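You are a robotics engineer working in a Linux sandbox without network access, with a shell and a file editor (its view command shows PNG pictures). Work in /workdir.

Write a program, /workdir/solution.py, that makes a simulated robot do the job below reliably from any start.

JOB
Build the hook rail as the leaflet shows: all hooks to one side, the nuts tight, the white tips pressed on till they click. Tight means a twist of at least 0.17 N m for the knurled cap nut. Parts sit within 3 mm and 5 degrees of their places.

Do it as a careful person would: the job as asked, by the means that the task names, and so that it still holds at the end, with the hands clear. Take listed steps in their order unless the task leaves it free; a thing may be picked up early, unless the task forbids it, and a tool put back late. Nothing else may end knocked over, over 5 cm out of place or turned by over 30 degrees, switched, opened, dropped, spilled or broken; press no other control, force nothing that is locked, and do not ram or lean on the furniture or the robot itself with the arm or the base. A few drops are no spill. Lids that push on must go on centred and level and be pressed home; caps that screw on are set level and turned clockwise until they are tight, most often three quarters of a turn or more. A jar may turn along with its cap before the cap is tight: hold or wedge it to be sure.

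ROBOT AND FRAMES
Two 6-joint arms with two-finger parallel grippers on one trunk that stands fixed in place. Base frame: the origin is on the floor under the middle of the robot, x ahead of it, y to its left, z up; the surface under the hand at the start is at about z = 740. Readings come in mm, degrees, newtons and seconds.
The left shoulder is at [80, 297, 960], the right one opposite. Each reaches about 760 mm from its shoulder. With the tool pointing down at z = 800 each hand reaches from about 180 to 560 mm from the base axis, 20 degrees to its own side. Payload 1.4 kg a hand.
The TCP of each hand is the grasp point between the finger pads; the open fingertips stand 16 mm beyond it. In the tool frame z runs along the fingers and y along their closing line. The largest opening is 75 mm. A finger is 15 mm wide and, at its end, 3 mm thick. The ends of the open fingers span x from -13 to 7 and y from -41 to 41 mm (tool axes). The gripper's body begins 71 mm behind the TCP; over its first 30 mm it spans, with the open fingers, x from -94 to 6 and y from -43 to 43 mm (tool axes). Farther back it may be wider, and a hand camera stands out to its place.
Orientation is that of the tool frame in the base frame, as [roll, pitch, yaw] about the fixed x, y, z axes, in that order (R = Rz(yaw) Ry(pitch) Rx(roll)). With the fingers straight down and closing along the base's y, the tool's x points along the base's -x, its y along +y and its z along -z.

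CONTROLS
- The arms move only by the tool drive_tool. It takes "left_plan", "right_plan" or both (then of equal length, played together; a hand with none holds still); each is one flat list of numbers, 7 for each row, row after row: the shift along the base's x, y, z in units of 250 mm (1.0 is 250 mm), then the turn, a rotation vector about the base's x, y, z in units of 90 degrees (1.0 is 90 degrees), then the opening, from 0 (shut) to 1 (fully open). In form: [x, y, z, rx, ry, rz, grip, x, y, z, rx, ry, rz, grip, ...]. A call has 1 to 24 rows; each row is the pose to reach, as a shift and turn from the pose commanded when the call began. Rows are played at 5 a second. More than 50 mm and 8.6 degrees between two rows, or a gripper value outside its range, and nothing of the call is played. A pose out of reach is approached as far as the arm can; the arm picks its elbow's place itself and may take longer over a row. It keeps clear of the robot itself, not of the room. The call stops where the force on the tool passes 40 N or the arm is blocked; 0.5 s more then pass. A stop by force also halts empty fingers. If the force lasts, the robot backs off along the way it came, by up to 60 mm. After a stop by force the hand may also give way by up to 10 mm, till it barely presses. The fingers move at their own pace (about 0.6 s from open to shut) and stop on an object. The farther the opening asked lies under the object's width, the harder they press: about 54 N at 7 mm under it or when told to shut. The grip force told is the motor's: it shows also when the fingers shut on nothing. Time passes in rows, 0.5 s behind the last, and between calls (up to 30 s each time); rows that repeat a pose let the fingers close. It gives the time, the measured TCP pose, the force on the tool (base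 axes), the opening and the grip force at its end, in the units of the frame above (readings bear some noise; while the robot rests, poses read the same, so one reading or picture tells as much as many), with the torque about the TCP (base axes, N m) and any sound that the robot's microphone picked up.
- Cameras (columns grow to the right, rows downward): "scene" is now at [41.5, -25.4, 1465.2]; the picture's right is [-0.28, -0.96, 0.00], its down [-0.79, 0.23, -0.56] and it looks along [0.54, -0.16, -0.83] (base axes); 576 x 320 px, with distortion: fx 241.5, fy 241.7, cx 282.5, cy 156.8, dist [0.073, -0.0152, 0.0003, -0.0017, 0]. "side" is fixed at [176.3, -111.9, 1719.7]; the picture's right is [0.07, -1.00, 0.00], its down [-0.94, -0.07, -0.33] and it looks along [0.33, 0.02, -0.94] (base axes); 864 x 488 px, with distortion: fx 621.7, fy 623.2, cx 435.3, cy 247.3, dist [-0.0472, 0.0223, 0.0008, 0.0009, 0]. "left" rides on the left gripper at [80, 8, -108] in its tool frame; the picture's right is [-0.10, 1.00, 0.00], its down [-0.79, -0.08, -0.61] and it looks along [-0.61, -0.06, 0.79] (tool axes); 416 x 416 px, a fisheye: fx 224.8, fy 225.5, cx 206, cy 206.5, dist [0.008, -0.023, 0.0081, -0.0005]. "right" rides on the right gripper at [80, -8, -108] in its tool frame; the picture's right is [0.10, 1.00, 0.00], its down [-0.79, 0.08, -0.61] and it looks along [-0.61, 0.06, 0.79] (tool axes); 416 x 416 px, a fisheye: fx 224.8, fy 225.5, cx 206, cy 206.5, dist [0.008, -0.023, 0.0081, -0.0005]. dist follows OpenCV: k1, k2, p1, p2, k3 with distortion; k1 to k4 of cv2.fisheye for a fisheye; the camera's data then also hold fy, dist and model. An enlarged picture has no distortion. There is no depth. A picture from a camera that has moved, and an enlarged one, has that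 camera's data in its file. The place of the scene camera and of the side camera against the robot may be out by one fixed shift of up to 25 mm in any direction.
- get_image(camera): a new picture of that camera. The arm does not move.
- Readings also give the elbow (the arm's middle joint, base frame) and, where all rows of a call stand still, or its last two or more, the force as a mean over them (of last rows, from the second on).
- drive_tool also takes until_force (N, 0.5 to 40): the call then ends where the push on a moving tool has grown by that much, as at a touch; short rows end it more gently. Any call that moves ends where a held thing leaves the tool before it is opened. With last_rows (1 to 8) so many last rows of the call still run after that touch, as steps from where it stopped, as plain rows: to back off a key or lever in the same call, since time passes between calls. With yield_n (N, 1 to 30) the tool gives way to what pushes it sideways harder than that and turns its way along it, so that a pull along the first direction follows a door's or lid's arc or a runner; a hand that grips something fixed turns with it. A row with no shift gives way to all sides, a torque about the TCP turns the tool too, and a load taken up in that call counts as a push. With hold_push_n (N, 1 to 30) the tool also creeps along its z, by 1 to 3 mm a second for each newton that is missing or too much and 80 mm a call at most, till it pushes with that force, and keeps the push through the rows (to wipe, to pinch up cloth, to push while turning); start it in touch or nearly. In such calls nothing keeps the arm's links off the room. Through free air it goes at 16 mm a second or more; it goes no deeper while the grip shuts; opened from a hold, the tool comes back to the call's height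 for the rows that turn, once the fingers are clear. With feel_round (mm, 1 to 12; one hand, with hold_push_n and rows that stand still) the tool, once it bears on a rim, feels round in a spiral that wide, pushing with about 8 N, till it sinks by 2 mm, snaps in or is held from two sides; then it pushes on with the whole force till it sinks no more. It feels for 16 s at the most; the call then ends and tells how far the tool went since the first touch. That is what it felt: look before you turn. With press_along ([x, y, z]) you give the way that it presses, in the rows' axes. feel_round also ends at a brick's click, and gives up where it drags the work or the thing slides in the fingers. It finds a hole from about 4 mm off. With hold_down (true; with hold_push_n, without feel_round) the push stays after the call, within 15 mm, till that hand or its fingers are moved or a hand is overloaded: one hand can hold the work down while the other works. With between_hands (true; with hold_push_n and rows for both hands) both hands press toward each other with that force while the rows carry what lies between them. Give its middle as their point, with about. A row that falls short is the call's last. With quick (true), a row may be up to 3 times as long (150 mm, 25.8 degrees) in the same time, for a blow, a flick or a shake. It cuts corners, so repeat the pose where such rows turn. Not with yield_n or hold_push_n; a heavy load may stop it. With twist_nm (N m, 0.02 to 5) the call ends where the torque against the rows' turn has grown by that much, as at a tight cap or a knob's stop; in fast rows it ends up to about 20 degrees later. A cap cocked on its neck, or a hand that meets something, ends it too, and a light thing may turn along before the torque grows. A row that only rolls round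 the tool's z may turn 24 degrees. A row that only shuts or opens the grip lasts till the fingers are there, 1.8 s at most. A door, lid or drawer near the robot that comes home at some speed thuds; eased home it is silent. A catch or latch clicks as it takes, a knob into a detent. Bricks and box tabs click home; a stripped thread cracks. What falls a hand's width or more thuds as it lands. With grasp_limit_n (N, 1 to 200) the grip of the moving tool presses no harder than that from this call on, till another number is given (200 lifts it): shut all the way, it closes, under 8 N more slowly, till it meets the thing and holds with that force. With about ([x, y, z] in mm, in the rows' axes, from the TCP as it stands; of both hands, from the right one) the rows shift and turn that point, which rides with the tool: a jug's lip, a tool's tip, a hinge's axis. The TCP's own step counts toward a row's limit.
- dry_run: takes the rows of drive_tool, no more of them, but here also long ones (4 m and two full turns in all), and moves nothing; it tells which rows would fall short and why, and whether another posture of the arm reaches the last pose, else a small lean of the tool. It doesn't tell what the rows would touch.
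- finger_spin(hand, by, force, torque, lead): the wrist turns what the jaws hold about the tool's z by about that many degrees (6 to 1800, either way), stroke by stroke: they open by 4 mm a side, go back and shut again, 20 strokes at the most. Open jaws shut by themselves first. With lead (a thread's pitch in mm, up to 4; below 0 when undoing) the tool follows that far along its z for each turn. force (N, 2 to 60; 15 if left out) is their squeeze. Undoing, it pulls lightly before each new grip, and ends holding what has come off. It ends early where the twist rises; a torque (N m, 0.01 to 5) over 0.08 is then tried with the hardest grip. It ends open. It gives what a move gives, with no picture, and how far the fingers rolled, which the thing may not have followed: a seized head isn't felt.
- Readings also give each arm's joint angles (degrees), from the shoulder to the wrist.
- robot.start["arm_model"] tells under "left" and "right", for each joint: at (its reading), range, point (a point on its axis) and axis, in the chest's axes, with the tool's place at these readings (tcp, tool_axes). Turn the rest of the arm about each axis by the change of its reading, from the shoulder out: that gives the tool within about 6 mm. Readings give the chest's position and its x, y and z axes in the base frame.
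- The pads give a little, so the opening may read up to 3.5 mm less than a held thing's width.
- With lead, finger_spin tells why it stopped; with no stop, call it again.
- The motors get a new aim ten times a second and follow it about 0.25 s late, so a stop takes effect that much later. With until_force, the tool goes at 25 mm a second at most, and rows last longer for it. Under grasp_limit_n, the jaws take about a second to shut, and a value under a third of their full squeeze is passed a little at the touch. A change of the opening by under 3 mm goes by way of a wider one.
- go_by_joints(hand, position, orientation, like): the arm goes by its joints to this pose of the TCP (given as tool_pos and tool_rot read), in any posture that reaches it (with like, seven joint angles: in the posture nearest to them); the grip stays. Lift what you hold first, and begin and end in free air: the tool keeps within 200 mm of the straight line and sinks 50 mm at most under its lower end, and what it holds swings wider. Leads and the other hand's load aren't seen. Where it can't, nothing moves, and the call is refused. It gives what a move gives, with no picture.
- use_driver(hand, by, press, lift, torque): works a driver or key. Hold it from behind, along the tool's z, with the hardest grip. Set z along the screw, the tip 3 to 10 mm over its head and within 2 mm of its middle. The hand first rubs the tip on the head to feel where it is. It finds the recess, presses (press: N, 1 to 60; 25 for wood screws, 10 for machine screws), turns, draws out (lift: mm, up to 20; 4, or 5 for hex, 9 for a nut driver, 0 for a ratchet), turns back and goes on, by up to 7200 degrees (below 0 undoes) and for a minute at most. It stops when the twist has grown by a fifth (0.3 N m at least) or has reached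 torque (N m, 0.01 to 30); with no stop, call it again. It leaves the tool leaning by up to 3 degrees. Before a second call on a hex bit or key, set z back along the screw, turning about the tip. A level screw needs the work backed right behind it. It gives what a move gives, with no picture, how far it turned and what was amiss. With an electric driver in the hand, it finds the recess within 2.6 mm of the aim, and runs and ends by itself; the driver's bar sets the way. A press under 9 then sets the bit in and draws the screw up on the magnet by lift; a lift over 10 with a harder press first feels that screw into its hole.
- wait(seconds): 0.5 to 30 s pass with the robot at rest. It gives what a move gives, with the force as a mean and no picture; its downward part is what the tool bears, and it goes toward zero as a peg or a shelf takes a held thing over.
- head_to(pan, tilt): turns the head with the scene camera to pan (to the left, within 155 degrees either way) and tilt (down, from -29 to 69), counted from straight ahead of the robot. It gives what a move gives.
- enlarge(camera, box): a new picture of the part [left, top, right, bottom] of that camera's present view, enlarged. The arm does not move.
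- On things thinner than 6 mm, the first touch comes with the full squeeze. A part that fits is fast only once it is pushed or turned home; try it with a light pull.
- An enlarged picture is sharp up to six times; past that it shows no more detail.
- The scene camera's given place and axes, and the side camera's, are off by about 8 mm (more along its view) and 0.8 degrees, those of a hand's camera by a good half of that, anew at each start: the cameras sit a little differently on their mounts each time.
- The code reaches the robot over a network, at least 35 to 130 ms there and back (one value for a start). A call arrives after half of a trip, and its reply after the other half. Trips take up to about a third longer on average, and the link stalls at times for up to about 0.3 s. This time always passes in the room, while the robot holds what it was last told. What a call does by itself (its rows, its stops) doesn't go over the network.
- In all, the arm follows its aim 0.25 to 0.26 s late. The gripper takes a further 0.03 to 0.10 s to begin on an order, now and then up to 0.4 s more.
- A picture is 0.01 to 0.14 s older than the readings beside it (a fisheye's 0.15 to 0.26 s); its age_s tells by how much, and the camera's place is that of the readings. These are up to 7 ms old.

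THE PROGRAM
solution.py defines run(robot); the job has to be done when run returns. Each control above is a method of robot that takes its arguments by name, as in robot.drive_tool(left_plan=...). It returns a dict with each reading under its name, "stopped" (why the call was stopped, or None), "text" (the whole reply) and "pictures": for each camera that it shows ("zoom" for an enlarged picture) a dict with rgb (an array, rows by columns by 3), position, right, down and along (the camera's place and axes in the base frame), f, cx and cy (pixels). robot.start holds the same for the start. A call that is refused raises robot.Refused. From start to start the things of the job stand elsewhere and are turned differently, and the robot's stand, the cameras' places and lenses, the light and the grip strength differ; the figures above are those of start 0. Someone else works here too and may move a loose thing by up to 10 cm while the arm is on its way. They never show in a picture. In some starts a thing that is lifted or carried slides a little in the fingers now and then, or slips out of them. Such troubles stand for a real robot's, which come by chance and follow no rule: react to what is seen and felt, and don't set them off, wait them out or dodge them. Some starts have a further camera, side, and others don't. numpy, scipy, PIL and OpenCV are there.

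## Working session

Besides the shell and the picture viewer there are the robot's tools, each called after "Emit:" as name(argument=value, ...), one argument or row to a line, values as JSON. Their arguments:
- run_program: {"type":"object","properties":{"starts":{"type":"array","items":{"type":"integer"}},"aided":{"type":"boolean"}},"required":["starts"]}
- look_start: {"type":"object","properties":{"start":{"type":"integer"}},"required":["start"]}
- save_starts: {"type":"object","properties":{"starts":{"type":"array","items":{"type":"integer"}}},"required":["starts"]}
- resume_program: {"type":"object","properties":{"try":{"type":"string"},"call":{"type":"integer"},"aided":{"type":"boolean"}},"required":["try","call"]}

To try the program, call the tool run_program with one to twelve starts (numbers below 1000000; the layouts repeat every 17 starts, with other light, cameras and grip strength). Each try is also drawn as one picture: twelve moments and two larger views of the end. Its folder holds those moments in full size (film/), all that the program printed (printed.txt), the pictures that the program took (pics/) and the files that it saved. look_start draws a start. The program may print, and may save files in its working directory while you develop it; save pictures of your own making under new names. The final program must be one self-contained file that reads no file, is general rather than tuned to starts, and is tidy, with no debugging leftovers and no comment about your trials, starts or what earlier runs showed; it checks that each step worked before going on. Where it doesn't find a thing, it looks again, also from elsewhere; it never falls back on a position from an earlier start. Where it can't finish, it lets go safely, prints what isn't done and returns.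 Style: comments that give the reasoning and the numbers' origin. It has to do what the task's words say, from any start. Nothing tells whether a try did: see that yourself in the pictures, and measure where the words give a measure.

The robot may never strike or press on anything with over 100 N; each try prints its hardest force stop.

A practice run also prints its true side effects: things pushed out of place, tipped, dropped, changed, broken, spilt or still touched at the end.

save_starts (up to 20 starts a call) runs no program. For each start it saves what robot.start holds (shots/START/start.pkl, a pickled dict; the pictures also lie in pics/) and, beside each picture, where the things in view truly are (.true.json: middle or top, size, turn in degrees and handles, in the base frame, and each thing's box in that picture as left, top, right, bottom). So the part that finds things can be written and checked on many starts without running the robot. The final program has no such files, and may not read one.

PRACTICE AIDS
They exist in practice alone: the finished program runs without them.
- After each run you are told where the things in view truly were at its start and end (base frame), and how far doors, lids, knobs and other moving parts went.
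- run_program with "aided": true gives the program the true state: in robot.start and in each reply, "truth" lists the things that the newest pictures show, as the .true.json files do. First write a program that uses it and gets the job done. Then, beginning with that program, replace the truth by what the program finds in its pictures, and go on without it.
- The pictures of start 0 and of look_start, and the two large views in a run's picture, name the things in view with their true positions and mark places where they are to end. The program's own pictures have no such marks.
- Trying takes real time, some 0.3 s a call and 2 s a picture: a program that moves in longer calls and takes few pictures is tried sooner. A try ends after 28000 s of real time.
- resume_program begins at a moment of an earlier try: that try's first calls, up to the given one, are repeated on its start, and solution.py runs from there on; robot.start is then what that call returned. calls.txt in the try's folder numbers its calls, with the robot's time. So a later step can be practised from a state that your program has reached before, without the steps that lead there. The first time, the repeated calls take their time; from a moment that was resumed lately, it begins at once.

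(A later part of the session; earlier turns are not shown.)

```bash
cd /workdir && cat src/70_build.py; cat dev/00_log.py dev/main.py
```

```text
# ---------------------------------------------------------------- building the rail

# The leaflet's steps after the plate, and how high over the table each part's foot ends up.
SEAT_HEIGHTS = dict(spacer=8.0, bar=24.0, hook=26.0, nut=42.0, tip=56.0)
# How far each slides down its stud or prong before it has to be turned or pressed, if at all.
SLIDES = dict(spacer=48.0, bar=32.0, hook=26.0, nut=6.5, tip=4.5)
# Where to try next if it doesn't slip on, along and across the line of sight. The chamfers
# catch from about 1.2 mm, and along that line the camera errs most.
PECKS = [(0, 0), (1.5, 0), (-1.5, 0), (0, 1.5), (0, -1.5), (3, 0), (-3, 0), (1.7, 1.7), (-1.7, -1.7), (1.7, -1.7), (-1.7, 1.7)]
PITCH, NUT_TRAVEL = 1.25, 7.5    # of the M8 studs, and from the thread's start down to the hook
NUT_TURN = NUT_TRAVEL / PITCH * 360
SNUG, TIGHT = 0.20, 0.24     # N m; the job asks for 0.17, and the pads slip at about 0.3
TURNING_OPENING = 38.0
ATTEMPTS = 8


def seats(kind):
    """Where the parts of a kind belong, in the plate's frame. The prongs point to the robot."""
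    lift = UP * SEAT_HEIGHTS[kind]
    if kind == "bar":
        return [Thing(kind, lift)]
    return [Thing(kind, place + lift - PRONG * (kind == "tip"), turn(2, 180)) for place in STUD_PLACES]


def sunk(turned):
    """How far down a nut is after that many degrees."""
    return min(turned, NUT_TURN) / 360 * PITCH


class Job(Hands):
    hand = None              # the arm that fits the present part
    turned = None            # how far the newest nut has been turned, as long as it is not tight

    # -- onto its stud or prong

    def find_pin(self, kind, top):
        """Where the hand's camera sees the top of the stud or prong that is expected
        at `top`; for the bar, the middle between the studs' tops. Gives the rail's yaw too."""
        arm, spot, spread = self.hand, UP * STUD_TOP, [2, 2, 1.5, 0.1, 0.1]
        cover = [arm.load.carried_by(*arm.pose)]
        if kind == "bar":
            # The inner stud on the camera's side gives the place, and the plate's long edge the yaw.
            place = min(STUD_PLACES[1:3], key=lambda place: norm(self.plate.world(place) - arm.lens.pos))
            stud = self.look(arm, Thing("stud", top - spot + self.plate.axes @ place), 13, spread + [0], cover=cover)
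            slab = Thing("plate", stud.pos - self.plate.axes @ place, self.plate.axes, SHAPES["plate"][:1])
            view = arm.close_view(stud.pos, 45)
            slab = best_fit(view, slab, 3, [2, 0, 0, 0, 0, 1.5], (-2, -1, 0, 1, 2), cover + self.fitted + [arm.fingers_in(view)])
            log("  slab", slab.pos - stud.pos + self.plate.axes @ place, slab.yaw - self.plate.yaw, slab.match)
            show(view, [slab], "slab", cover)
            found = self.plate.at(stud.pos - slab.axes @ place, slab.axes)
            found.match = stud.match
        elif kind in ("nut", "tip"):
            # Among so much chrome a short pin is easily mistaken, so its hook is found first.
            hook = min((part for part in self.fitted if part.kind == "hook"), key=lambda part: norm(part.pos - top))
            spot = UP * (STUD_TOP - SEAT_HEIGHTS["hook"]) if kind == "nut" else PRONG + UP * PRONG_TOP
            pin = Lathe([(4, HUB_TOP), (4, spot[2] - 1.6), (2.9, spot[2])]) if kind == "nut" else HOOK_ARM[0]
            solids = hook.solids + ([pin] if kind == "nut" else cap_nut(UP * HUB_TOP))
            view = arm.close_view(hook.skin if kind == "tip" else [top, top - 30 * UP], 17 if kind == "tip" else 26)
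            cover.append(arm.fingers_in(view))
            whole = best_fit(view, Thing("hook", hook.pos, hook.axes, solids), 13, spread + [2], (-2, 0, 2), cover)
            found = best_fit(view, Thing("pin", whole.pos, whole.axes, [pin]), 1.5, [1, 1, 1, 0, 0, 0], cover=cover)
            log("  hook", whole.pos - hook.pos, whole.match, found.pos - whole.pos)
            show(view, [whole, found], "pin", cover)
        else:
            found = self.look(arm, Thing("stud", top - spot, self.plate.axes), 13, spread + [0], cover=cover)
        log("pin", found.world(spot) - top, found.match)
        if found.match < 0.3:
            raise Setback("the place for a %s is not in sight" % kind)
        self.track_plate(top, found.world(spot))
        return found.world(spot), found.yaw

    def track_plate(self, expected, seen):
        """The plate slides easily. Share a miss at one point out between a shift (3 mm are
        likely) and a turn (1.5 degrees), allowing 1.5 mm for the sighting itself."""
        rates = np.c_[np.eye(2), np.radians(np.cross(UP, expected - self.plate.pos))[:2]]
        likely = np.diag([3.0, 3.0, 1.5]) ** 2
        change = likely @ rates.T @ np.linalg.solve(rates @ likely @ rates.T + 1.5 ** 2 * np.eye(2), (seen - expected)[:2])
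        self.move_plate(self.plate.at(self.plate.pos + change * [1, 1, 0], turn(2, change[2]) @ self.plate.axes))

    def line_up(self, seat, place):
        """Find out how the load lies to its stud or prong. Gives the hand's pose at which
        the load's hole is right on the top of it."""
        arm, kind = self.hand, seat.kind
        mouth = UP * 4 * (kind == "hook")          # a hook's lips hang 4 mm under its saddle
        top = self.plate.world(seat.pos * [1, 1, 0] + UP * (SEAT_HEIGHTS["hook"] + PRONG_TOP if kind == "tip" else STUD_TOP))
        meeting = lambda: holding(arm.load, place.at(top - mouth))
        pos, axes = meeting()
        across = unit(axes[:, 1] * [1, 1, 0])
        across *= np.sign(across @ (arm.base - pos))
        if kind in ROUND:
            # The pin has to show under the near side of the load.
            to_camera = pos + 18 * UP + axes @ arm.mount[0] - top
            hidden = HOLDS[kind][0] / 2 + 7 - 18 * norm(to_camera[:2]) / to_camera[2]
            hover = pos + 18 * UP - max(hidden, 0) * unit(to_camera * [1, 1, 0]), axes
        else:
            # Bar and hook hide the stud, so they look from beside it.
            hover = pos + 18 * UP + across * (40 if kind == "bar" else 34), axes
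        self.travel(arm, hover)
        arm.settle(*hover)
        seen = self.check_load(arm)
        top, yaw = self.find_pin(kind, top)
        if kind == "bar":
            place = place.at(place.pos, turn(2, yaw))
        else:
            if kind == "hook":
                place = self.on_plate(seat)
            # One picture leaves open how far away the load is. Resting its rim on the
            # top tells its height, and with that its place along the line of sight.
            pos, axes = meeting()
            arm.move(pos + across * (5.5 if kind == "tip" else 7) + 8 * UP, axes, step=15.0)
            if not arm.lower(16):
                raise Setback("a %s met nothing where its place was seen" % kind)
            rise = top[2] - arm.load.carried_by(*arm.pose).world(mouth)[2]
            log("touch", rise, arm.force)
            arm.load = raised(seen, rise).seen_from(*seen.view.tool)
            arm.move(arm.goal[0] + 6 * UP)
        return meeting()

    def slip_on(self, kind, meeting):
        """Lower the load as far as it slides. Rubbing about for the hole would only drag
        the plate along, so after a miss the hand lifts and tries beside."""
        arm, (pos, axes) = self.hand, meeting
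        along, across = flat(heading(axes[:, 0]) + 180), unit(axes[:, 1] * [1, 1, 0])
        depth = lambda: pos[2] - arm.pose[0][2]
        # The bar has to meet four studs at once, and its ends may hang some mm low.
        rise, swings = (9, (0, 0.6, -0.6)) if kind == "bar" else (5, (0,))
        for swing, (ahead, aside) in itertools.product(swings, PECKS):
            over, axes = pos + ahead * along + aside * across + rise * UP, turn(2, swing) @ meeting[1]
            arm.settle(over, axes)
            arm.lower(rise + SLIDES[kind] + 6, 6)
            log("peck", ahead, aside, "depth", depth(), (arm.pose[0] - pos)[:2], arm.force)
            if depth() > min(5, SLIDES[kind] - 2.5):
                break
            arm.move(arm.goal[0] * [1, 1, 0] + UP * over[2])
        else:
            raise Setback("a %s would not go on" % kind)
        # A hole that leans on its stud catches at the ledge under the thread, and a hook's
        # lips on the bar's edges. A shake frees it.
        rock = dict(hook=2.8, bar=0.4).get(kind, 0)
        for attempt in range(9):
            if depth() > SLIDES[kind] - 2.5:
                return
            here = arm.goal[0] + 2 * UP
            arm.play([(here + flat(120.0 * k + 90 * attempt) * 2.5 * 0.8 ** k, turn(2, 2 * (-0.7) ** k) @ axes) for k in range(7)]
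                     + [(here + flat(100.0 * attempt) * 0.8 * (attempt > 0), turn(2, rock * (0, 1, -1)[attempt % 3]) @ axes)])
            arm.lower(SLIDES[kind] - depth() + 4, 9)
            log("shake", depth(), (arm.pose[0] - pos)[:2], arm.force)
        if depth() < SLIDES[kind] - 2.5:
            raise Setback("a %s sticks on its way down" % kind)

    # -- nuts and tips

    def spanner(self, nut):
        """The grip, and the first and last yaw, for long clockwise strokes round this nut.
        A far one needs a tilted hand; the roll joint allows 102 degrees to either side."""
        arm, best = self.hand, (None, 0, 0)
        yaws = heading(nut.pos - arm.base) + np.linspace(102, -102, 25)
        things = self.things()
        for grip in [Grip("nut", tilt) for tilt in range(0, 45, 5)]:
            poses = [grip.on(nut.at(nut.pos - NUT_TRAVEL * UP, turn(2, yaw))) for yaw in yaws]
            first = None
            for yaw, pose in zip(yaws, poses):
                if arm.slack(pose[0] + 10 * UP, pose[1]) > 4 and arm.clearance([pose], TURNING_OPENING, things) > 2:
                    first = yaw if first is None else first
                    if first - yaw > best[1] - best[2] + 10 * (grip is not best[0]):
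                        best = grip, first, yaw
                else:
                    first = None
            if best[1] - best[2] > 190:
                break
        return best

    def regrip(self):
        """Take hold of the nut that a setback has left on its stud."""
        seated = self.fitted[-1]
        nut = seated.at(seated.pos + UP * (NUT_TRAVEL - sunk(self.turned)))
        plan = self.transfer(self.hand, nut, [(0, nut)], grips("nut", 44))
        if not plan:
            raise Setback("there is no room to turn a nut")
        try:
            self.grasp(self.hand, *plan[:2], seated)
        except Gone:
            self.fitted, self.turned = self.fitted[:-1], None
            raise

    def screw(self):
        """Turn the nut that the hand holds on its stud until it is tight."""
        arm, self.turned = self.hand, self.turned or 0.0
        nut = Thing("nut", arm.load.carried_by(*arm.goal).pos + sunk(self.turned) * UP)
        arm.load, tilt, stops = None, arm.hold.tilt, 0
        grip, first, last = self.spanner(nut)
        if first - last < 30:
            raise Setback("there is no room to turn a nut")
        log("spanner", grip.tilt, first - last)
        yaw = lambda: (first + last) / 2 + wrap(heading(arm.pose[1][:, 1]) - 90 - (first + last) / 2)
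        at = lambda yaw, down, tilt=grip.tilt: Grip("nut", tilt).on(nut.at(nut.pos - down * UP, turn(2, yaw)))
        for _ in range(int((NUT_TURN + 500) / (first - last)) + 6):
            start = (first + last) / 2 + 10 if stops % 2 else first
            arm.grip(TURNING_OPENING)
            count = int(max(abs(start - yaw()) / 22, abs(grip.tilt - tilt) / 8)) + 2
            back = [at(y, sunk(self.turned), t) for y, t in np.linspace((yaw(), tilt), (start, grip.tilt), count)[1:]]
            if arm.play(back + back[-1:], quick=True):
                raise Setback("the hand was stopped beside a nut")
            arm.grip(0)
            tilt = grip.tilt
            if abs(arm.width + PAD_GIVE - grip.width) > 3.2:
                raise Setback("the fingers missed a nut")
            if stops % 2:
                # A slow pull with a fresh grip proves it. Leaning on it keeps the plate from turning too.
                why = arm.play([at(start - a, sunk(self.turned) + 2.5) for a in np.arange(0, 23, 2.0)], twist_nm=TIGHT)
            else:
                quick = self.turned + start - last < NUT_TURN - 250
                angles = np.linspace(0, start - last, int((start - last - 1) / (17 if quick else 8.5)) + 2)[1:]
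                why = arm.play([at(start - a, sunk(self.turned + a)) for a in angles], twist_nm=SNUG, quick=bool(quick))
            self.turned += start - yaw()
            log("stroke", round(self.turned), arm.width, arm.force, arm.moment[2], arm.pose[0][2] - at(0, sunk(self.turned))[0][2], why and why[14:60])
            resisted = bool(why and "torque" in why)
            if resisted and stops % 2 and self.turned > NUT_TURN - 400:
                self.turned = None
                return
            stops += resisted or stops % 2
        raise Setback("a nut does not get tight as it should")

    def press(self, meeting):
        """Push the tip home. It snaps at about 9 N, 9 mm down, and at 14 N the rail would
        begin to tip over its front edge; hence the small steps."""
        arm = self.hand
        depth = lambda: meeting[0][2] - arm.pose[0][2]
        for _ in range(12):
            arm.move(arm.goal[0] - 1.5 * UP)
            log("press", depth(), arm.pose[0][2] - arm.goal[0][2], arm.force, arm.clicked)
            if arm.force[2] > (8 if arm.clicked else 15) or arm.clicked and depth() > 12:
                break
        arm.move(arm.pose[0])
        if not arm.clicked:
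            raise Setback("a tip does not click")

    # -- the whole job

    def fit(self, seat):
        kind = seat.kind
        if self.turned is None:
            self.hand, place = self.fetch(seat)
            meeting = self.line_up(seat, place)
            self.hand.clicked = False
            self.slip_on(kind, meeting)
            if kind == "tip":
                self.press(meeting)
            self.fitted.append(self.on_plate(seat))
        else:
            self.regrip()
        if kind == "nut":
            self.screw()
        self.release(self.hand, self.hand.hold.opening)

    def clear_hands(self):
        for arm in (self.right, self.left):
            if arm.load:
                self.put_back(arm)
            elif arm.goal[0][2] < TABLE + 100:
                self.release(arm, max(arm.width + 14, arm.opening))

    def persist(self, step, *arguments):
        """Do the step. After a setback, get the hands clear, look at the table anew and try again."""
        self.let_down_by, used = [], 0
        while True:
            try:
                if used:
                    self.clear_hands()
                    self.survey()
                return step(*arguments)
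            except Setback as setback:
                log("SETBACK", setback, self.right.reply["time_s"])
                used += setback.attempts
                if used >= ATTEMPTS:
                    raise

    def build(self):
        self.persist(lambda: self.plate or self.survey())
        self.persist(self.calibrate, self.right)
        self.persist(self.calibrate, self.left)
        save_state(self, "cal")
        for kind in SEAT_HEIGHTS:
            for seat in seats(kind):
                self.persist(self.fit, seat)
            save_state(self, kind)
        self.park(self.hand)


_log=[None,0,None]
def log(*a):
    if _log[0] is None: _log[0]=open('log.txt','w')
    f=lambda x: np.array2string(x,precision=1,suppress_small=True,max_line_width=300) if isinstance(x,np.ndarray) else '%.2f'%x if isinstance(x,float) else str(x)
    _log[0].write(' '.join(map(f,a))+'\n');_log[0].flush()
def log_stop(arm,stopped):
    if "asked" not in stopped: log("STOP", arm.side, stopped, arm.pose[0], arm.force)
def show(view,things,name,cover=()):
    import pickle
    im=(255*(np.clip(view.rgb,0,255)/255.)**.7).astype(np.uint8)
    for t in things:
        for x,y in outline(view,t,1.,cover)[1]: im[int(round(y)),int(round(x))]=(255,0,0)
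    cv2.putText(im,'%d %s '%(_log[1],name)+' '.join('%.2f'%t.match for t in things),(3,14),0,.5,(0,255,255),1)
    cv2.imwrite('v%03d_%s.jpg'%(_log[1],name),im[...,::-1],[1,92])
    if name=='map': view=copy.copy(view);view.rgb=np.clip(view.rgb,0,255).astype(np.uint8)
    pickle.dump((dict(view.__dict__),[(t.kind,t.pos,t.axes) for t in things],[(t.kind,t.pos,t.axes,getattr(t,'opening',None)) for t in cover]),open('v%03d_%s.pkl'%(_log[1],name),'wb'))
    _log[1]+=1
def save_state(J,name):
    import pickle
    T=lambda t:(t.kind,t.pos,t.axes)
    d=dict(plate=T(J.plate),loose=[T(t) for t in J.loose],doubtful=[T(t) for t in J.doubtful],fitted=[T(t) for t in J.fitted],head_error=J.head_error,start=J.robot.start,
        arms={a.side:dict(errors=a.errors,mount=a.mount,aim=a.aim,opening=a.opening,sightings=a.sightings,read=a.read,width=a.width,reply={k:v for k,v in a.reply.items() if k!='pictures'}) for a in (J.right,J.left)},
        blocks=[(b.pos,b.axes,[s.corners for s in b.solids]) for b in J.blocks],leaflet=J.leaflet and (J.leaflet.pos,J.leaflet.axes,J.leaflet.solids[0].corners),map=(J.map.grey,dict(J.map.view.__dict__,rgb=J.map.view.rgb.astype(np.uint8))))
    if hasattr(J,'last'):
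        g=J.last[0];d['last']=((g.hold,g.tilt,g.turned,g.roll),T(J.last[1]),T(J.last[2]))
    pickle.dump(d,open(name+'.pkl','wb'));log('STATE',name,J.right.reply['time_s'],'call',J.robot.n,J.robot.T)
def load_state(robot,f):
    import pickle
    d=pickle.load(open(f,'rb'));robot=Timed(robot);robot.start=d['start'];J=Job(robot)
    J.plate=Thing(*d['plate']);J.loose=[Thing(*t) for t in d['loose']];J.fitted=[Thing(*t) for t in d['fitted']];J.head_error=d['head_error']
    for a in (J.right,J.left): a.__dict__.update(d['arms'][a.side])
    J.blocks=[Thing('rest',p,a,[Hull(c) for c in cs]) for p,a,cs in d.get('blocks',[])]
    J.leaflet=d['leaflet'] and Thing('leaflet',*d['leaflet'][:2],[Hull(d['leaflet'][2])])
    J.map=Survey.__new__(Survey);J.map.grey=d['map'][0];J.map.view=View.__new__(View);J.map.view.__dict__.update(d['map'][1])
    J.stand=J.map.stand()
    if 'last' in d: J.last=Grip(*d['last'][0]),Thing(*d['last'][1]),Thing(*d['last'][2])
    return J
class Timed:
    def __init__(s,r): s.__dict__.update(r=r,T={},n=0)
    def __setattr__(s,k,v): s.__dict__[k]=v
    def __getattr__(s,k):
        import time
        f=getattr(s.r,k)
        if k in ('start','Refused'): return f
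        def g(**a):
            t=time.time();r=f(**a);e=s.T.setdefault(k,[0,0]);e[0]+=1;e[1]+=round(time.time()-t,1);s.n+=1;return r
        return g

def run(robot):
    try:
        Job(Timed(robot)).build();log('DONE')
    except Exception:
        import traceback;log('FAILED',traceback.format_exc())
```

```bash
cd /workdir && cat src/20_view.py src/25_fit.py src/30_survey.py
```

```text
# ---------------------------------------------------------------- pictures

class View:
    """A picture, its lens, and where its camera stood (axes: right, down, along)."""

    def __init__(self, picture):
        self.rgb = np.asarray(picture["rgb"])
        self.size = np.array(self.rgb.shape[1::-1])
        u, _, vt = np.linalg.svd(np.array([picture["right"], picture["down"], picture["along"]]).T)
        self.axes, self.pos = u @ vt, np.array(picture["position"], float)
        self.focal = np.array([picture["f"], picture.get("fy", picture["f"])], float)
        self.centre = np.array([picture["cx"], picture["cy"]], float)
        self.dist = picture.get("dist")
        self.fisheye = picture.get("model") == "fisheye"
        self.joints = self.tool = None            # a hand's picture: see Arm.place

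    def pixels(self, points):
        seen = (points - self.pos) @ self.axes
        if self.fisheye:
            side = np.maximum(norm(seen[..., :2]), 1e-9)
            a = np.arctan2(side, seen[..., 2])
            bent = a * (1 + sum(k * a ** (2 * i + 2) for i, k in enumerate(self.dist)))
            xy = seen[..., :2] * (bent / side)[..., None]
        else:
            xy = seen[..., :2] / np.maximum(seen[..., 2:], 1e-3)
            if self.dist is not None:
                r2 = np.minimum((xy ** 2).sum(-1, keepdims=True), 3.0)
                xy = xy * (1 + self.dist[0] * r2 + self.dist[1] * r2 ** 2)
        return xy * self.focal + self.centre

    def shows(self, pixels, border=2):
        inside = ((pixels >= border) & (pixels <= self.size - 1 - border)).all(-1)
        if self.fisheye:                          # the corners lie outside the lens's circle
            inside &= norm(pixels - self.centre) < 0.56 * self.size[0]
        return inside

    def box(self, points, least):
        """The box for enlarge that holds these points, at least that wide."""
        px = self.pixels(points)
        shape = self.size / self.size[0]
        width = min(max(least, *((px.max(0) - px.min(0)) / shape)), self.size[0])
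        half = width * shape / 2
        middle = np.clip((px.max(0) + px.min(0)) / 2, half, self.size - half)
        return [int(round(v)) for v in (*(middle - half), *(middle + half))]


    def crop(self, points, margin):
        """The part that shows these points and that many pixels around them."""
        px = self.pixels(np.atleast_2d(points))
        low = np.clip(px.min(0) - margin, 0, self.size - 8).astype(int)
        high = np.clip(px.max(0) + margin, low + 8, self.size).astype(int)
        part = copy.copy(self)
        part.rgb, part.size, part.centre = self.rgb[low[1]:high[1], low[0]:high[0]], high - low, self.centre - low
        return part


# ---------------------------------------------------------------- fitting a shape to a picture

DIRECTIONS = 12          # edge directions told apart in the coarse search
CLEAR_EDGE = 0.12        # a step of this share of the brightness counts as a full edge
DARK = 25.0              # added to the brightness, so that grain in black doesn't count


def outline(view, thing, step, cover):
    """The thing's edge points within the picture, their pixels and unit normals."""
    points, ways = thing.edges(view.pos, step, cover)
    px = view.pixels(points)
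    along = unit(view.pixels(points + 0.05 * ways) - px)
    inside = view.shows(px, 3)
    return points[inside], px[inside], (along[:, ::-1] * [1, -1])[inside]


def silhouette(view, things, margin=0):
    """The pixels that these things cover, and that many round them."""
    mask = np.zeros(view.size[::-1], np.uint8)
    for thing in things:
        for solid in thing.solids:
            points = thing.world(solid.points)
            px = view.pixels(points[(points - view.pos) @ view.axes[:, 2] > 20])
            if len(px):
                cv2.fillConvexPoly(mask, cv2.convexHull(np.round(px).astype(np.int32)), 1)
    return cv2.dilate(mask, cv2.getStructuringElement(cv2.MORPH_ELLIPSE, (2 * margin + 1,) * 2)) > 0


def motion(view, thing, points):
    """Pixels that these points move for each mm of shift and degree of turn of the thing."""
    moves = [np.broadcast_to(e, points.shape) for e in np.eye(3)]
    moves += [np.radians(np.cross(e, points - thing.pos)) for e in np.eye(3)]
    px = view.pixels(points)
    return np.stack([(view.pixels(points + 0.01 * m) - px) / 0.01 for m in moves], -1)


def edge_maps(view, shrink):
    """For each direction, how clearly an edge runs that way near each pixel (0 to 1)."""
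    image = cv2.GaussianBlur(view.rgb.astype(np.float32), (0, 0), 0.4 + 0.6 * shrink)
    small = cv2.warpAffine(np.log(image + DARK), np.diag([1 / shrink] * 3)[:2], tuple((view.size / shrink).astype(int)))
    dy, dx = np.gradient(small, axis=(0, 1))
    xx, yy, xy = (dx * dx).mean(2), (dy * dy).mean(2), (dx * dy).mean(2)
    maps = []
    for a in np.arange(DIRECTIONS) * 2 * np.pi / DIRECTIONS:
        across = np.sqrt(np.maximum((xx - yy) * np.cos(a) + 2 * xy * np.sin(a), 0))
        maps.append(3 * across / (3 * across + CLEAR_EDGE))
    return np.array(maps, np.float32)


def candidates(view, thing, reach, turns=(0,), grain=0.7, step=1.5, cover=(), level=True):
    """Slide the outline over the picture, up to `reach` mm and at each of these turns, and
    give the three places where it meets the most edges. With `level` the thing keeps its height."""
    middle = thing.edges(view.pos, 4 * step)[0].mean(0)
    rates = motion(view, thing, middle)[:, :3] * [1, 1, 0 if level else 1]
    scale = np.linalg.norm(rates, 2)
    shrink = max(1.0, grain * scale)
    half = int(np.ceil(reach * scale / shrink))
    maps = np.pad(edge_maps(view, shrink), ((0, 0), (half, half + 2), (half, half + 2)))
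    grid = np.stack(np.meshgrid(*[np.arange(-half, half + 1)] * 2), -1) * shrink
    shifts = grid @ np.linalg.pinv(rates).T
    # Of two equal matches the nearer one is the likelier.
    favour = np.where(norm(shifts) <= reach, 1 - 0.1 * (norm(shifts) / reach) ** 2, 0)
    scores = np.zeros((len(turns),) + favour.shape, np.float32)
    for angle, total in zip(turns, scores):
        _, px, normals = outline(view, thing.at(thing.pos, turn(2, angle) @ thing.axes), step, cover)
        kinds = np.round(heading(normals) / 180 * DIRECTIONS).astype(int) % DIRECTIONS
        for kind, (x, y) in zip(kinds, np.round(px / shrink).astype(int)):
            total += maps[kind, y:y + 2 * half + 1, x:x + 2 * half + 1]
        total *= favour / max(len(px), 1)
    found = []
    while not found or len(found) < 3 and scores.max() > 0.75 * found[0].match:
        best = np.unravel_index(scores.argmax(), scores.shape)
        shift = shifts[best[1:]] * (scores[best] > 0)
        found.append(thing.at(thing.pos + shift, turn(2, turns[best[0]]) @ thing.axes))
        found[-1].match = scores[best]
        scores[:, norm(shifts - shift) < 3 * grain] = 0
    return found


def search(*arguments, **options):
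    return candidates(*arguments, **options)[0]


def find_edges(image, px, normals, reach):
    """Across each outline point, the offset in pixels of the best edge and its clearness."""
    offsets = np.arange(-np.ceil(reach) - 2, np.ceil(reach) + 2.1, 0.5)
    profile = 0
    for aside in (-2, 0, 2):
        at = px[:, None] + normals[:, None] * offsets[:, None] + aside * (normals[:, ::-1] * [1, -1])[:, None]
        profile += cv2.remap(image, at.astype(np.float32), None, cv2.INTER_LINEAR, borderMode=cv2.BORDER_REPLICATE) / 3
    steps = norm(profile[:, 4:] - profile[:, :-4]) / (norm(profile).mean(1, keepdims=True) + np.sqrt(3) * DARK)
    before, here, after = steps[:, :-2], steps[:, 1:-1], steps[:, 2:]
    clear = np.where((here >= before) & (here > after), 2 * here / (2 * here + CLEAR_EDGE), 0)
    exact = offsets[3:-3] + 0.25 * (before - after) / np.minimum(before - 2 * here + after, -1e-9)
    pick = np.arange(len(px)), (clear * np.exp(-0.5 * (offsets[3:-3] / reach) ** 2 * 2)).argmax(1)
    return np.clip(exact[pick], -2 * reach, 2 * reach), clear[pick]


def refine(views, thing, spread, step=0.8, cover=(), prior=None):
    """Draw the outline onto the nearest edges. `spread` is how far the pose may differ
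    from the prior one: three shifts and three turns. The result's `match` is the share
    of its outline that lies on a clear edge."""
    prior = prior or thing
    spread = np.array(spread, float) + 1e-4
    images = [cv2.GaussianBlur(view.rgb.astype(np.float32), (0, 0), 1.0) for view in views]
    for reach_mm, least in ((1.0, 3), (0.7, 2.5), (0.5, 2), (0.4, 1.5), (0.3, 1.5), (0.3, 1.5)):
        found = [np.zeros((0, 9))]
        for view, image in zip(views, images):
            points, px, normals = outline(view, thing, step, cover)
            if len(points):
                rates = np.einsum("ni,nij->nj", normals, motion(view, thing, points))
                reach = max(reach_mm * norm(rates[:, :3]).mean(), least)
                found.append(np.c_[(*find_edges(image, px, normals, reach), np.full(len(px), reach), rates)])
        found = np.concatenate(found)
        if len(found) < 10:
            return thing.at(thing.pos)
        (offsets, clear, reach), rates = found[:, :3].T, found[:, 3:]
        drift = np.r_[thing.pos - prior.pos, to_rotvec(thing.axes @ prior.axes.T)]
        change = np.zeros(6)
        for _ in range(4):
            misses = (offsets - rates @ change) / reach
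            # Neighbouring points err alike, so the outline counts as 50 readings to a pixel.
            weights = clear ** 2 / (1 + (2 * misses) ** 2) ** 2 * 50 / len(found)
            change = np.linalg.solve((rates.T * weights) @ rates + np.diag(spread ** -2.0),
                                     (rates.T * weights) @ offsets - drift / spread ** 2)
        thing = thing.at(thing.pos + change[:3], from_rotvec(change[3:]) @ thing.axes)
    thing.match = np.mean((clear > 0.35) & (np.abs(misses) < 0.7))
    thing.soft = np.mean(clear * np.exp(-(misses * reach) ** 2))
    return thing


def best_fit(view, thing, reach, spread, turns=(0,), cover=(), level=True):
    """The thing as this picture shows it, within `reach` mm of where it is expected."""
    fits = [refine([view], rough, spread, cover=cover, prior=rough if reach > 8 else thing)
            for rough in candidates(view, thing, reach, turns, grain=0.5, cover=cover, level=level)]
    found = max(fits, key=lambda fit: fit.match)
    found.view = view
    return found


def sight_line(found):
    """From the camera to the middle of what it saw of a thing. A fit gets this
    direction right even where reflections make it miss the distance by 5 mm."""
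    return unit(found.edges(found.view.pos, 3.0)[0].mean(0) - found.view.pos)


def raised(found, rise):
    """The pose that looks the same in its picture but lies that much higher."""
    ray = sight_line(found)
    return found.at(found.pos + ray * rise / ray[2])


def crossing(fits, height):
    """Where the lines of sight of several fits meet, at about this height. The doubts are
    0.4 mm across a line (gear play), 4 mm along it, and 1.5 mm in the height."""
    weight = np.outer(UP, UP) / 1.5 ** 2
    total = weight @ UP * height
    for found in fits:
        ray = sight_line(found)
        own = np.eye(3) / 0.4 ** 2 + np.outer(ray, ray) * (1 / 4 ** 2 - 1 / 0.4 ** 2)
        weight, total = weight + own, total + own @ found.pos
    return fits[-1].at(np.linalg.solve(weight, total))


# ---------------------------------------------------------------- the survey

# The stretch of table that either arm can reach, in tiles that the head camera enlarges.
TILE_XS = ((120, 360), (340, 580), (560, 820))
TILE_YS = ((-700, -310), (-340, 50), (20, 410))
MAP_GRAIN = 0.7          # mm to a pixel of the map, about what the tiles resolve
BAR_LIES = TABLE + 14    # on its two blocks


def warmth(rgb):
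    """Red over blue: 0.5 to 0.8 on the table's wood in any light, near 0 on the parts."""
    return np.log((rgb[..., 0] + 8.0) / (rgb[..., 2] + 8.0))


def patches(mask, least):
    """The mask's connected patches of at least that many square mm, as pixel lists."""
    count, labels, stats, _ = cv2.connectedComponentsWithStats(mask.astype(np.uint8))
    return [np.argwhere(labels[y:y + h, x:x + w] == i)[:, ::-1] + (x, y)
            for i, (x, y, w, h, area) in enumerate(stats) if i and area * MAP_GRAIN ** 2 >= least]


def extent(patch):
    """Its length and breadth in mm."""
    return 4 * MAP_GRAIN * np.linalg.svd(patch - patch.mean(0), compute_uv=False) / np.sqrt(len(patch))


def morph(mask, operation, size):
    disc = cv2.getStructuringElement(cv2.MORPH_ELLIPSE, (int(size / MAP_GRAIN) | 1,) * 2)
    return cv2.morphologyEx(mask.astype(np.uint8), operation, disc) > 0


class Survey:
    """Pictures taken from one place, joined into a map that looks straight down
    on the table between two corners."""

    def __init__(self, tiles, low=(TILE_XS[0][0], TILE_YS[0][0]), high=(TILE_XS[-1][1], TILE_YS[-1][1])):
        eye = tiles[0].pos
        x, y = np.meshgrid(np.arange(high[0], low[0], -MAP_GRAIN), np.arange(high[1], low[1], -MAP_GRAIN), indexing="ij")
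        ground = np.stack([x, y, np.full(x.shape, TABLE)], -1)
        rgb, best = np.zeros(ground.shape, np.float32), np.zeros(x.shape)
        for tile in tiles:
            px = tile.pixels(ground).astype(np.float32)
            inside = np.minimum(px, tile.size - 1 - px).min(-1) * tile.shows(px)
            # Each picture has an exposure of its own; its wood is brought to one level.
            wood = tile.rgb[warmth(tile.rgb) > 0.35]
            gain = 130 / np.median(wood[:, 1]) if len(wood) > 2000 else 1.0
            rgb[inside > best] = gain * cv2.remap(tile.rgb, px, None, cv2.INTER_LINEAR)[inside > best]
            best = np.maximum(best, inside)
        self.view = View(dict(rgb=rgb, position=eye, right=[0, -1, 0], down=[-1, 0, 0], along=[0, 0, -1],
                              f=(eye[2] - TABLE) / MAP_GRAIN, cx=(high[1] - eye[1]) / MAP_GRAIN,
                              cy=(high[0] - eye[0]) / MAP_GRAIN))
        soft = cv2.GaussianBlur(rgb, (0, 0), 1.0)
        warm = warmth(soft)
        self.grey = warm < 0.6 * np.median(warm[warm > 0.35])
        # Brightness as a share of the wood's nearby, which evens out the shadows.
        around = lambda a: cv2.blur((a * ~self.grey).astype(np.float32), (120, 120)) + 1e-3 * a.mean()
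        self.light = soft[..., 1] / (around(soft[..., 1]) / around(np.ones(x.shape)))

    def ground(self, px, height):
        """The points at this height that these pixels show."""
        offset = (np.asarray(px, float) - self.view.centre) / self.view.focal * (self.view.pos[2] - height)
        return np.concatenate([self.view.pos[:2] - offset[..., ::-1], 0 * offset[..., :1] + height], -1)

    def strip(self, kind, width, height):
        """The plate or the bar: a black strip, 340 mm long and about this wide."""
        for patch in patches(morph(self.grey & (self.light < 0.95), cv2.MORPH_OPEN, 7), 0.6 * 340 * width):
            points = self.ground(patch, height + 4)
            _, _, (along, across, _) = np.linalg.svd(points - points.mean(0), full_matrices=False)
            sizes = np.sqrt(12) * (points @ np.c_[along, across]).std(0)
            if abs(sizes[0] - 340) < 30 and abs(sizes[1] - width) < 12:
                guess = Thing(kind, points.mean(0) - 4 * UP, turn(2, wrap(heading(across), 180)))
                view = self.view.crop(guess.world(STUD_PLACES), 100)
                # Its length tells how far away it is: the camera's height may be 30 mm off.
                px = self.view.pixels(guess.pos)
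                trials = [search(view, guess.at(self.ground(px, height + rise)), 5, step=3)
                          for rise in range(-36, 37, 6)]
                return refine([view], max(trials, key=lambda trial: trial.match), [3, 3, 6, 0, 0, 1], step=2)
        return None

    def leaflet(self):
        """The leaflet on its stand, from the straight foot of the large white patch."""
        for patch in patches(morph(self.grey & (self.light > 1.05), cv2.MORPH_OPEN, 10), 8000):
            lowest = np.zeros(self.view.size[0])
            np.maximum.at(lowest, patch[:, 0], patch[:, 1])
            foot = self.ground(np.c_[np.arange(len(lowest)), lowest][lowest > 20], TABLE)
            lines = [(angle, foot @ flat(angle)) for angle in np.arange(-25.0, 25.0, 0.5)]
            angle, ahead = max(lines, key=lambda line: (line[1] < line[1].min() + 5).sum())
            ends = (foot @ flat(angle + 90))[ahead < ahead.min() + 5]
            if np.ptp(ends) > 250 and ahead.min() > 400:
                # It is 425 mm wide and 270 mm high, and its top leans back by 150 mm.
                wedge = Hull([(x, y, z) for x, z in ((0, 0), (145, 270), (170, 270), (170, 0))
                              for y in (ends.min() - 3, ends.max() + 3)])
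                return Thing("leaflet", flat(angle) * ahead.min() + UP * TABLE, turn(2, angle), [wedge])
        return None

    def stand(self):
        """The robot's own board, 65 to 140 mm over the table's near edge, and the posts of
        arms and head on it. It reaches no farther than where the wood begins to show."""
        columns = self.view.pixels(np.array([(200, y, TABLE) for y in range(-400, 200, 20)]))[:, 0].astype(int)
        rows = len(self.grey) - 5 - np.argmin(self.grey[-5::-1, columns], 0)
        front = min(np.median(self.ground(np.c_[columns, rows], 880)[:, 0]), 190)
        posts = [Lathe([(65, 880), (65, 1100)], (x, y, 0)) for x, y in ((60, 300), (60, -300), (-30, 0))]
        return Thing("stand", (0, 0, 0), solids=[block((-150, front + 2), (-470, 470), (802, 885))] + posts)

    def specks(self):
        """What is neither wood nor wide. The parts are under 26 mm wide; the room's things are wider."""
        wide = morph(morph(morph(self.grey, cv2.MORPH_CLOSE, 2), cv2.MORPH_OPEN, 27), cv2.MORPH_DILATE, 3)
        return self.grey & ~wide

    def overlay(self, mask, thing, reach, turns=(0,)):
        """The thing, shifted and turned so that it covers the most of this mask.
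        Its `match` is the share of it that lies on the mask."""
        view = self.view.crop(thing.pos, int((reach + 70) / MAP_GRAIN))
        left, top = np.round(self.view.centre - view.centre).astype(int)
        half = int(reach / MAP_GRAIN)
        mask = np.pad(mask[top:top + view.size[1], left:left + view.size[0]], half).astype(np.float32)
        best = None
        for angle in turns:
            trial = thing.at(thing.pos, turn(2, angle) @ thing.axes)
            shape = silhouette(view, [trial]).astype(np.float32)
            # Blurred, it settles in the middle of a patch that is smaller than itself.
            shares = cv2.matchTemplate(mask, cv2.GaussianBlur(shape, (0, 0), 2), cv2.TM_CCORR) / max(shape.sum(), 1)
            _, share, _, where = cv2.minMaxLoc(shares)
            if best is None or share * shape.sum() > best[0]:
                best = share * shape.sum(), share, trial, np.array(where) - half
        _, share, trial, shift = best
        found = trial.at(self.ground(self.view.pixels(trial.pos) + shift, trial.pos[2]))
        found.match = share
        return found

    def blobs(self, known):
        """The patches that may be parts, leaving out what these known things show."""
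        left = morph(self.specks & ~silhouette(self.view, known, int(3 / MAP_GRAIN)), cv2.MORPH_OPEN, 2.5)
        return [patch for patch in patches(morph(left, cv2.MORPH_CLOSE, 4), 100)
                if extent(patch)[0] < 120 and extent(patch)[1] > 8]

    def part(self, patch):
        """The upright part that this patch is likeliest to be."""
        # What stands out from the wood is a part's top: black on a spacer, about as
        # bright as the wood on a chrome nut, and half as bright again on a tip.
        light = np.percentile(self.light[patch[:, 1], patch[:, 0]], 75)
        hook = extent(patch)[0] > 42 and len(patch) * MAP_GRAIN ** 2 > 500
        kinds = (["hook"] if hook else ["spacer"] if light < 0.55 else ["tip"] if light > 1.45
                 else ["nut"] if light < 1.1 else ["nut", "tip"])
        pos = self.ground(patch.mean(0), TABLE + 12) - 12 * UP
        view = self.view.crop(pos, 130 if hook else 60)
        fits = [refine([view], search(view, Thing(kind, pos), 22 if hook else 8, range(0, 360, 5) if hook else (0,)),
                       [2, 2, 0, 0, 0, 4 * hook]) for kind in kinds]
        return max(fits, key=lambda fit: fit.match + (light - 1.3) * (fit.kind == "tip"))

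    def recognise(self, patch, views, covers):
        """The part, in whatever rest, that this patch is, or None. The map is made from
        the first of these close pictures; `covers` lists what hides things in each."""
        mask = np.zeros(self.grey.shape, bool)
        mask[patch[:, 1], patch[:, 0]] = True
        best, best_score = None, 0
        # A lying part looks much alike from both ends, so each half of a turn gets a trial of its own.
        for kind, yaw in [(kind, yaw) for kind in PART_KINDS for yaw in (0, 180)[:1 if kind in ROUND else 2]]:
            guess = Thing(kind, self.ground(patch.mean(0), TABLE + 12) - 12 * UP, turn(2, yaw))
            if guess.sort == "hook":
                guess, reach, turns = self.overlay(mask, guess, 35, range(0, 180, 6)), 4, range(-6, 7, 2)
            else:
                reach, turns = max(extent(patch)[0] / 2 - 5, 9), (0,) if kind in ROUND else range(0, 180, 6)
            spread = np.array([2, 2, 1.5, 0, 0, 4 * (kind not in ROUND)])
            fits = [best_fit(views[0], guess, reach, spread, turns, covers[0])]
            if fits[0].match < 0.15:
                continue
            fits.append(best_fit(views[1], fits[0], 3, spread / 2, cover=covers[1]))
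            match = (fits[0].match + fits[1].match) / 2
            # Chrome is full of edges, on which a small outline matches by chance up to 0.65.
            # Below that it also has to account for the whole patch.
            explained = 1 if match > 0.68 else silhouette(self.view, fits[:1], 2)[mask].mean()
            # As a share of the wood's brightness, black reads about 0.3, chrome 0.8 and white 1.4.
            # Gloss and shade shift these, so a wrong brightness only counts against a kind.
            light = np.median(self.light[silhouette(self.view, fits[:1])])
            darkest, brightest = dict(spacer=(0, 0.45), tip=(1.1, 9)).get(guess.sort, (0.55, 1.15))
            score = match * explained * max(1 - max(darkest - light, light - brightest, 0), 0.3)
            score *= 0.8 if kind in ("upturned nut", "upturned tip") else 1
            log("    ", kind, match, explained, light)
            if score > max(best_score, 0.23 if guess.sort == "hook" else 0.33):
                best, best_score = crossing(fits, TABLE), score
        return best

    def room(self):
        wood = ~morph(self.grey, cv2.MORPH_OPEN, 27) & self.view.rgb.any(-1)
        return cv2.distanceTransform(np.pad(wood, 1).astype(np.uint8), cv2.DIST_L2, 3)[1:-1, 1:-1] * MAP_GRAIN

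    def bare(self, points):
        """For each point on the table, how many mm of bare wood lie all round it."""
        px = np.clip(np.round(self.view.pixels(points)).astype(int), 0, self.view.size - 1)
        return self.room[px[..., 1], px[..., 0]]

    def follow(self, plate, cover):
        """The plate, with these parts on it, near where it was."""
        view = self.view.crop(plate.skin, 220)
        rough = search(view, plate.at(plate.pos * [1, 1, 0] + TABLE * UP), 110, range(-12, 13, 2), 2.0, 4.0, cover)
        return refine([view], rough, [3, 3, 0, 0, 0, 1], step=2)
```

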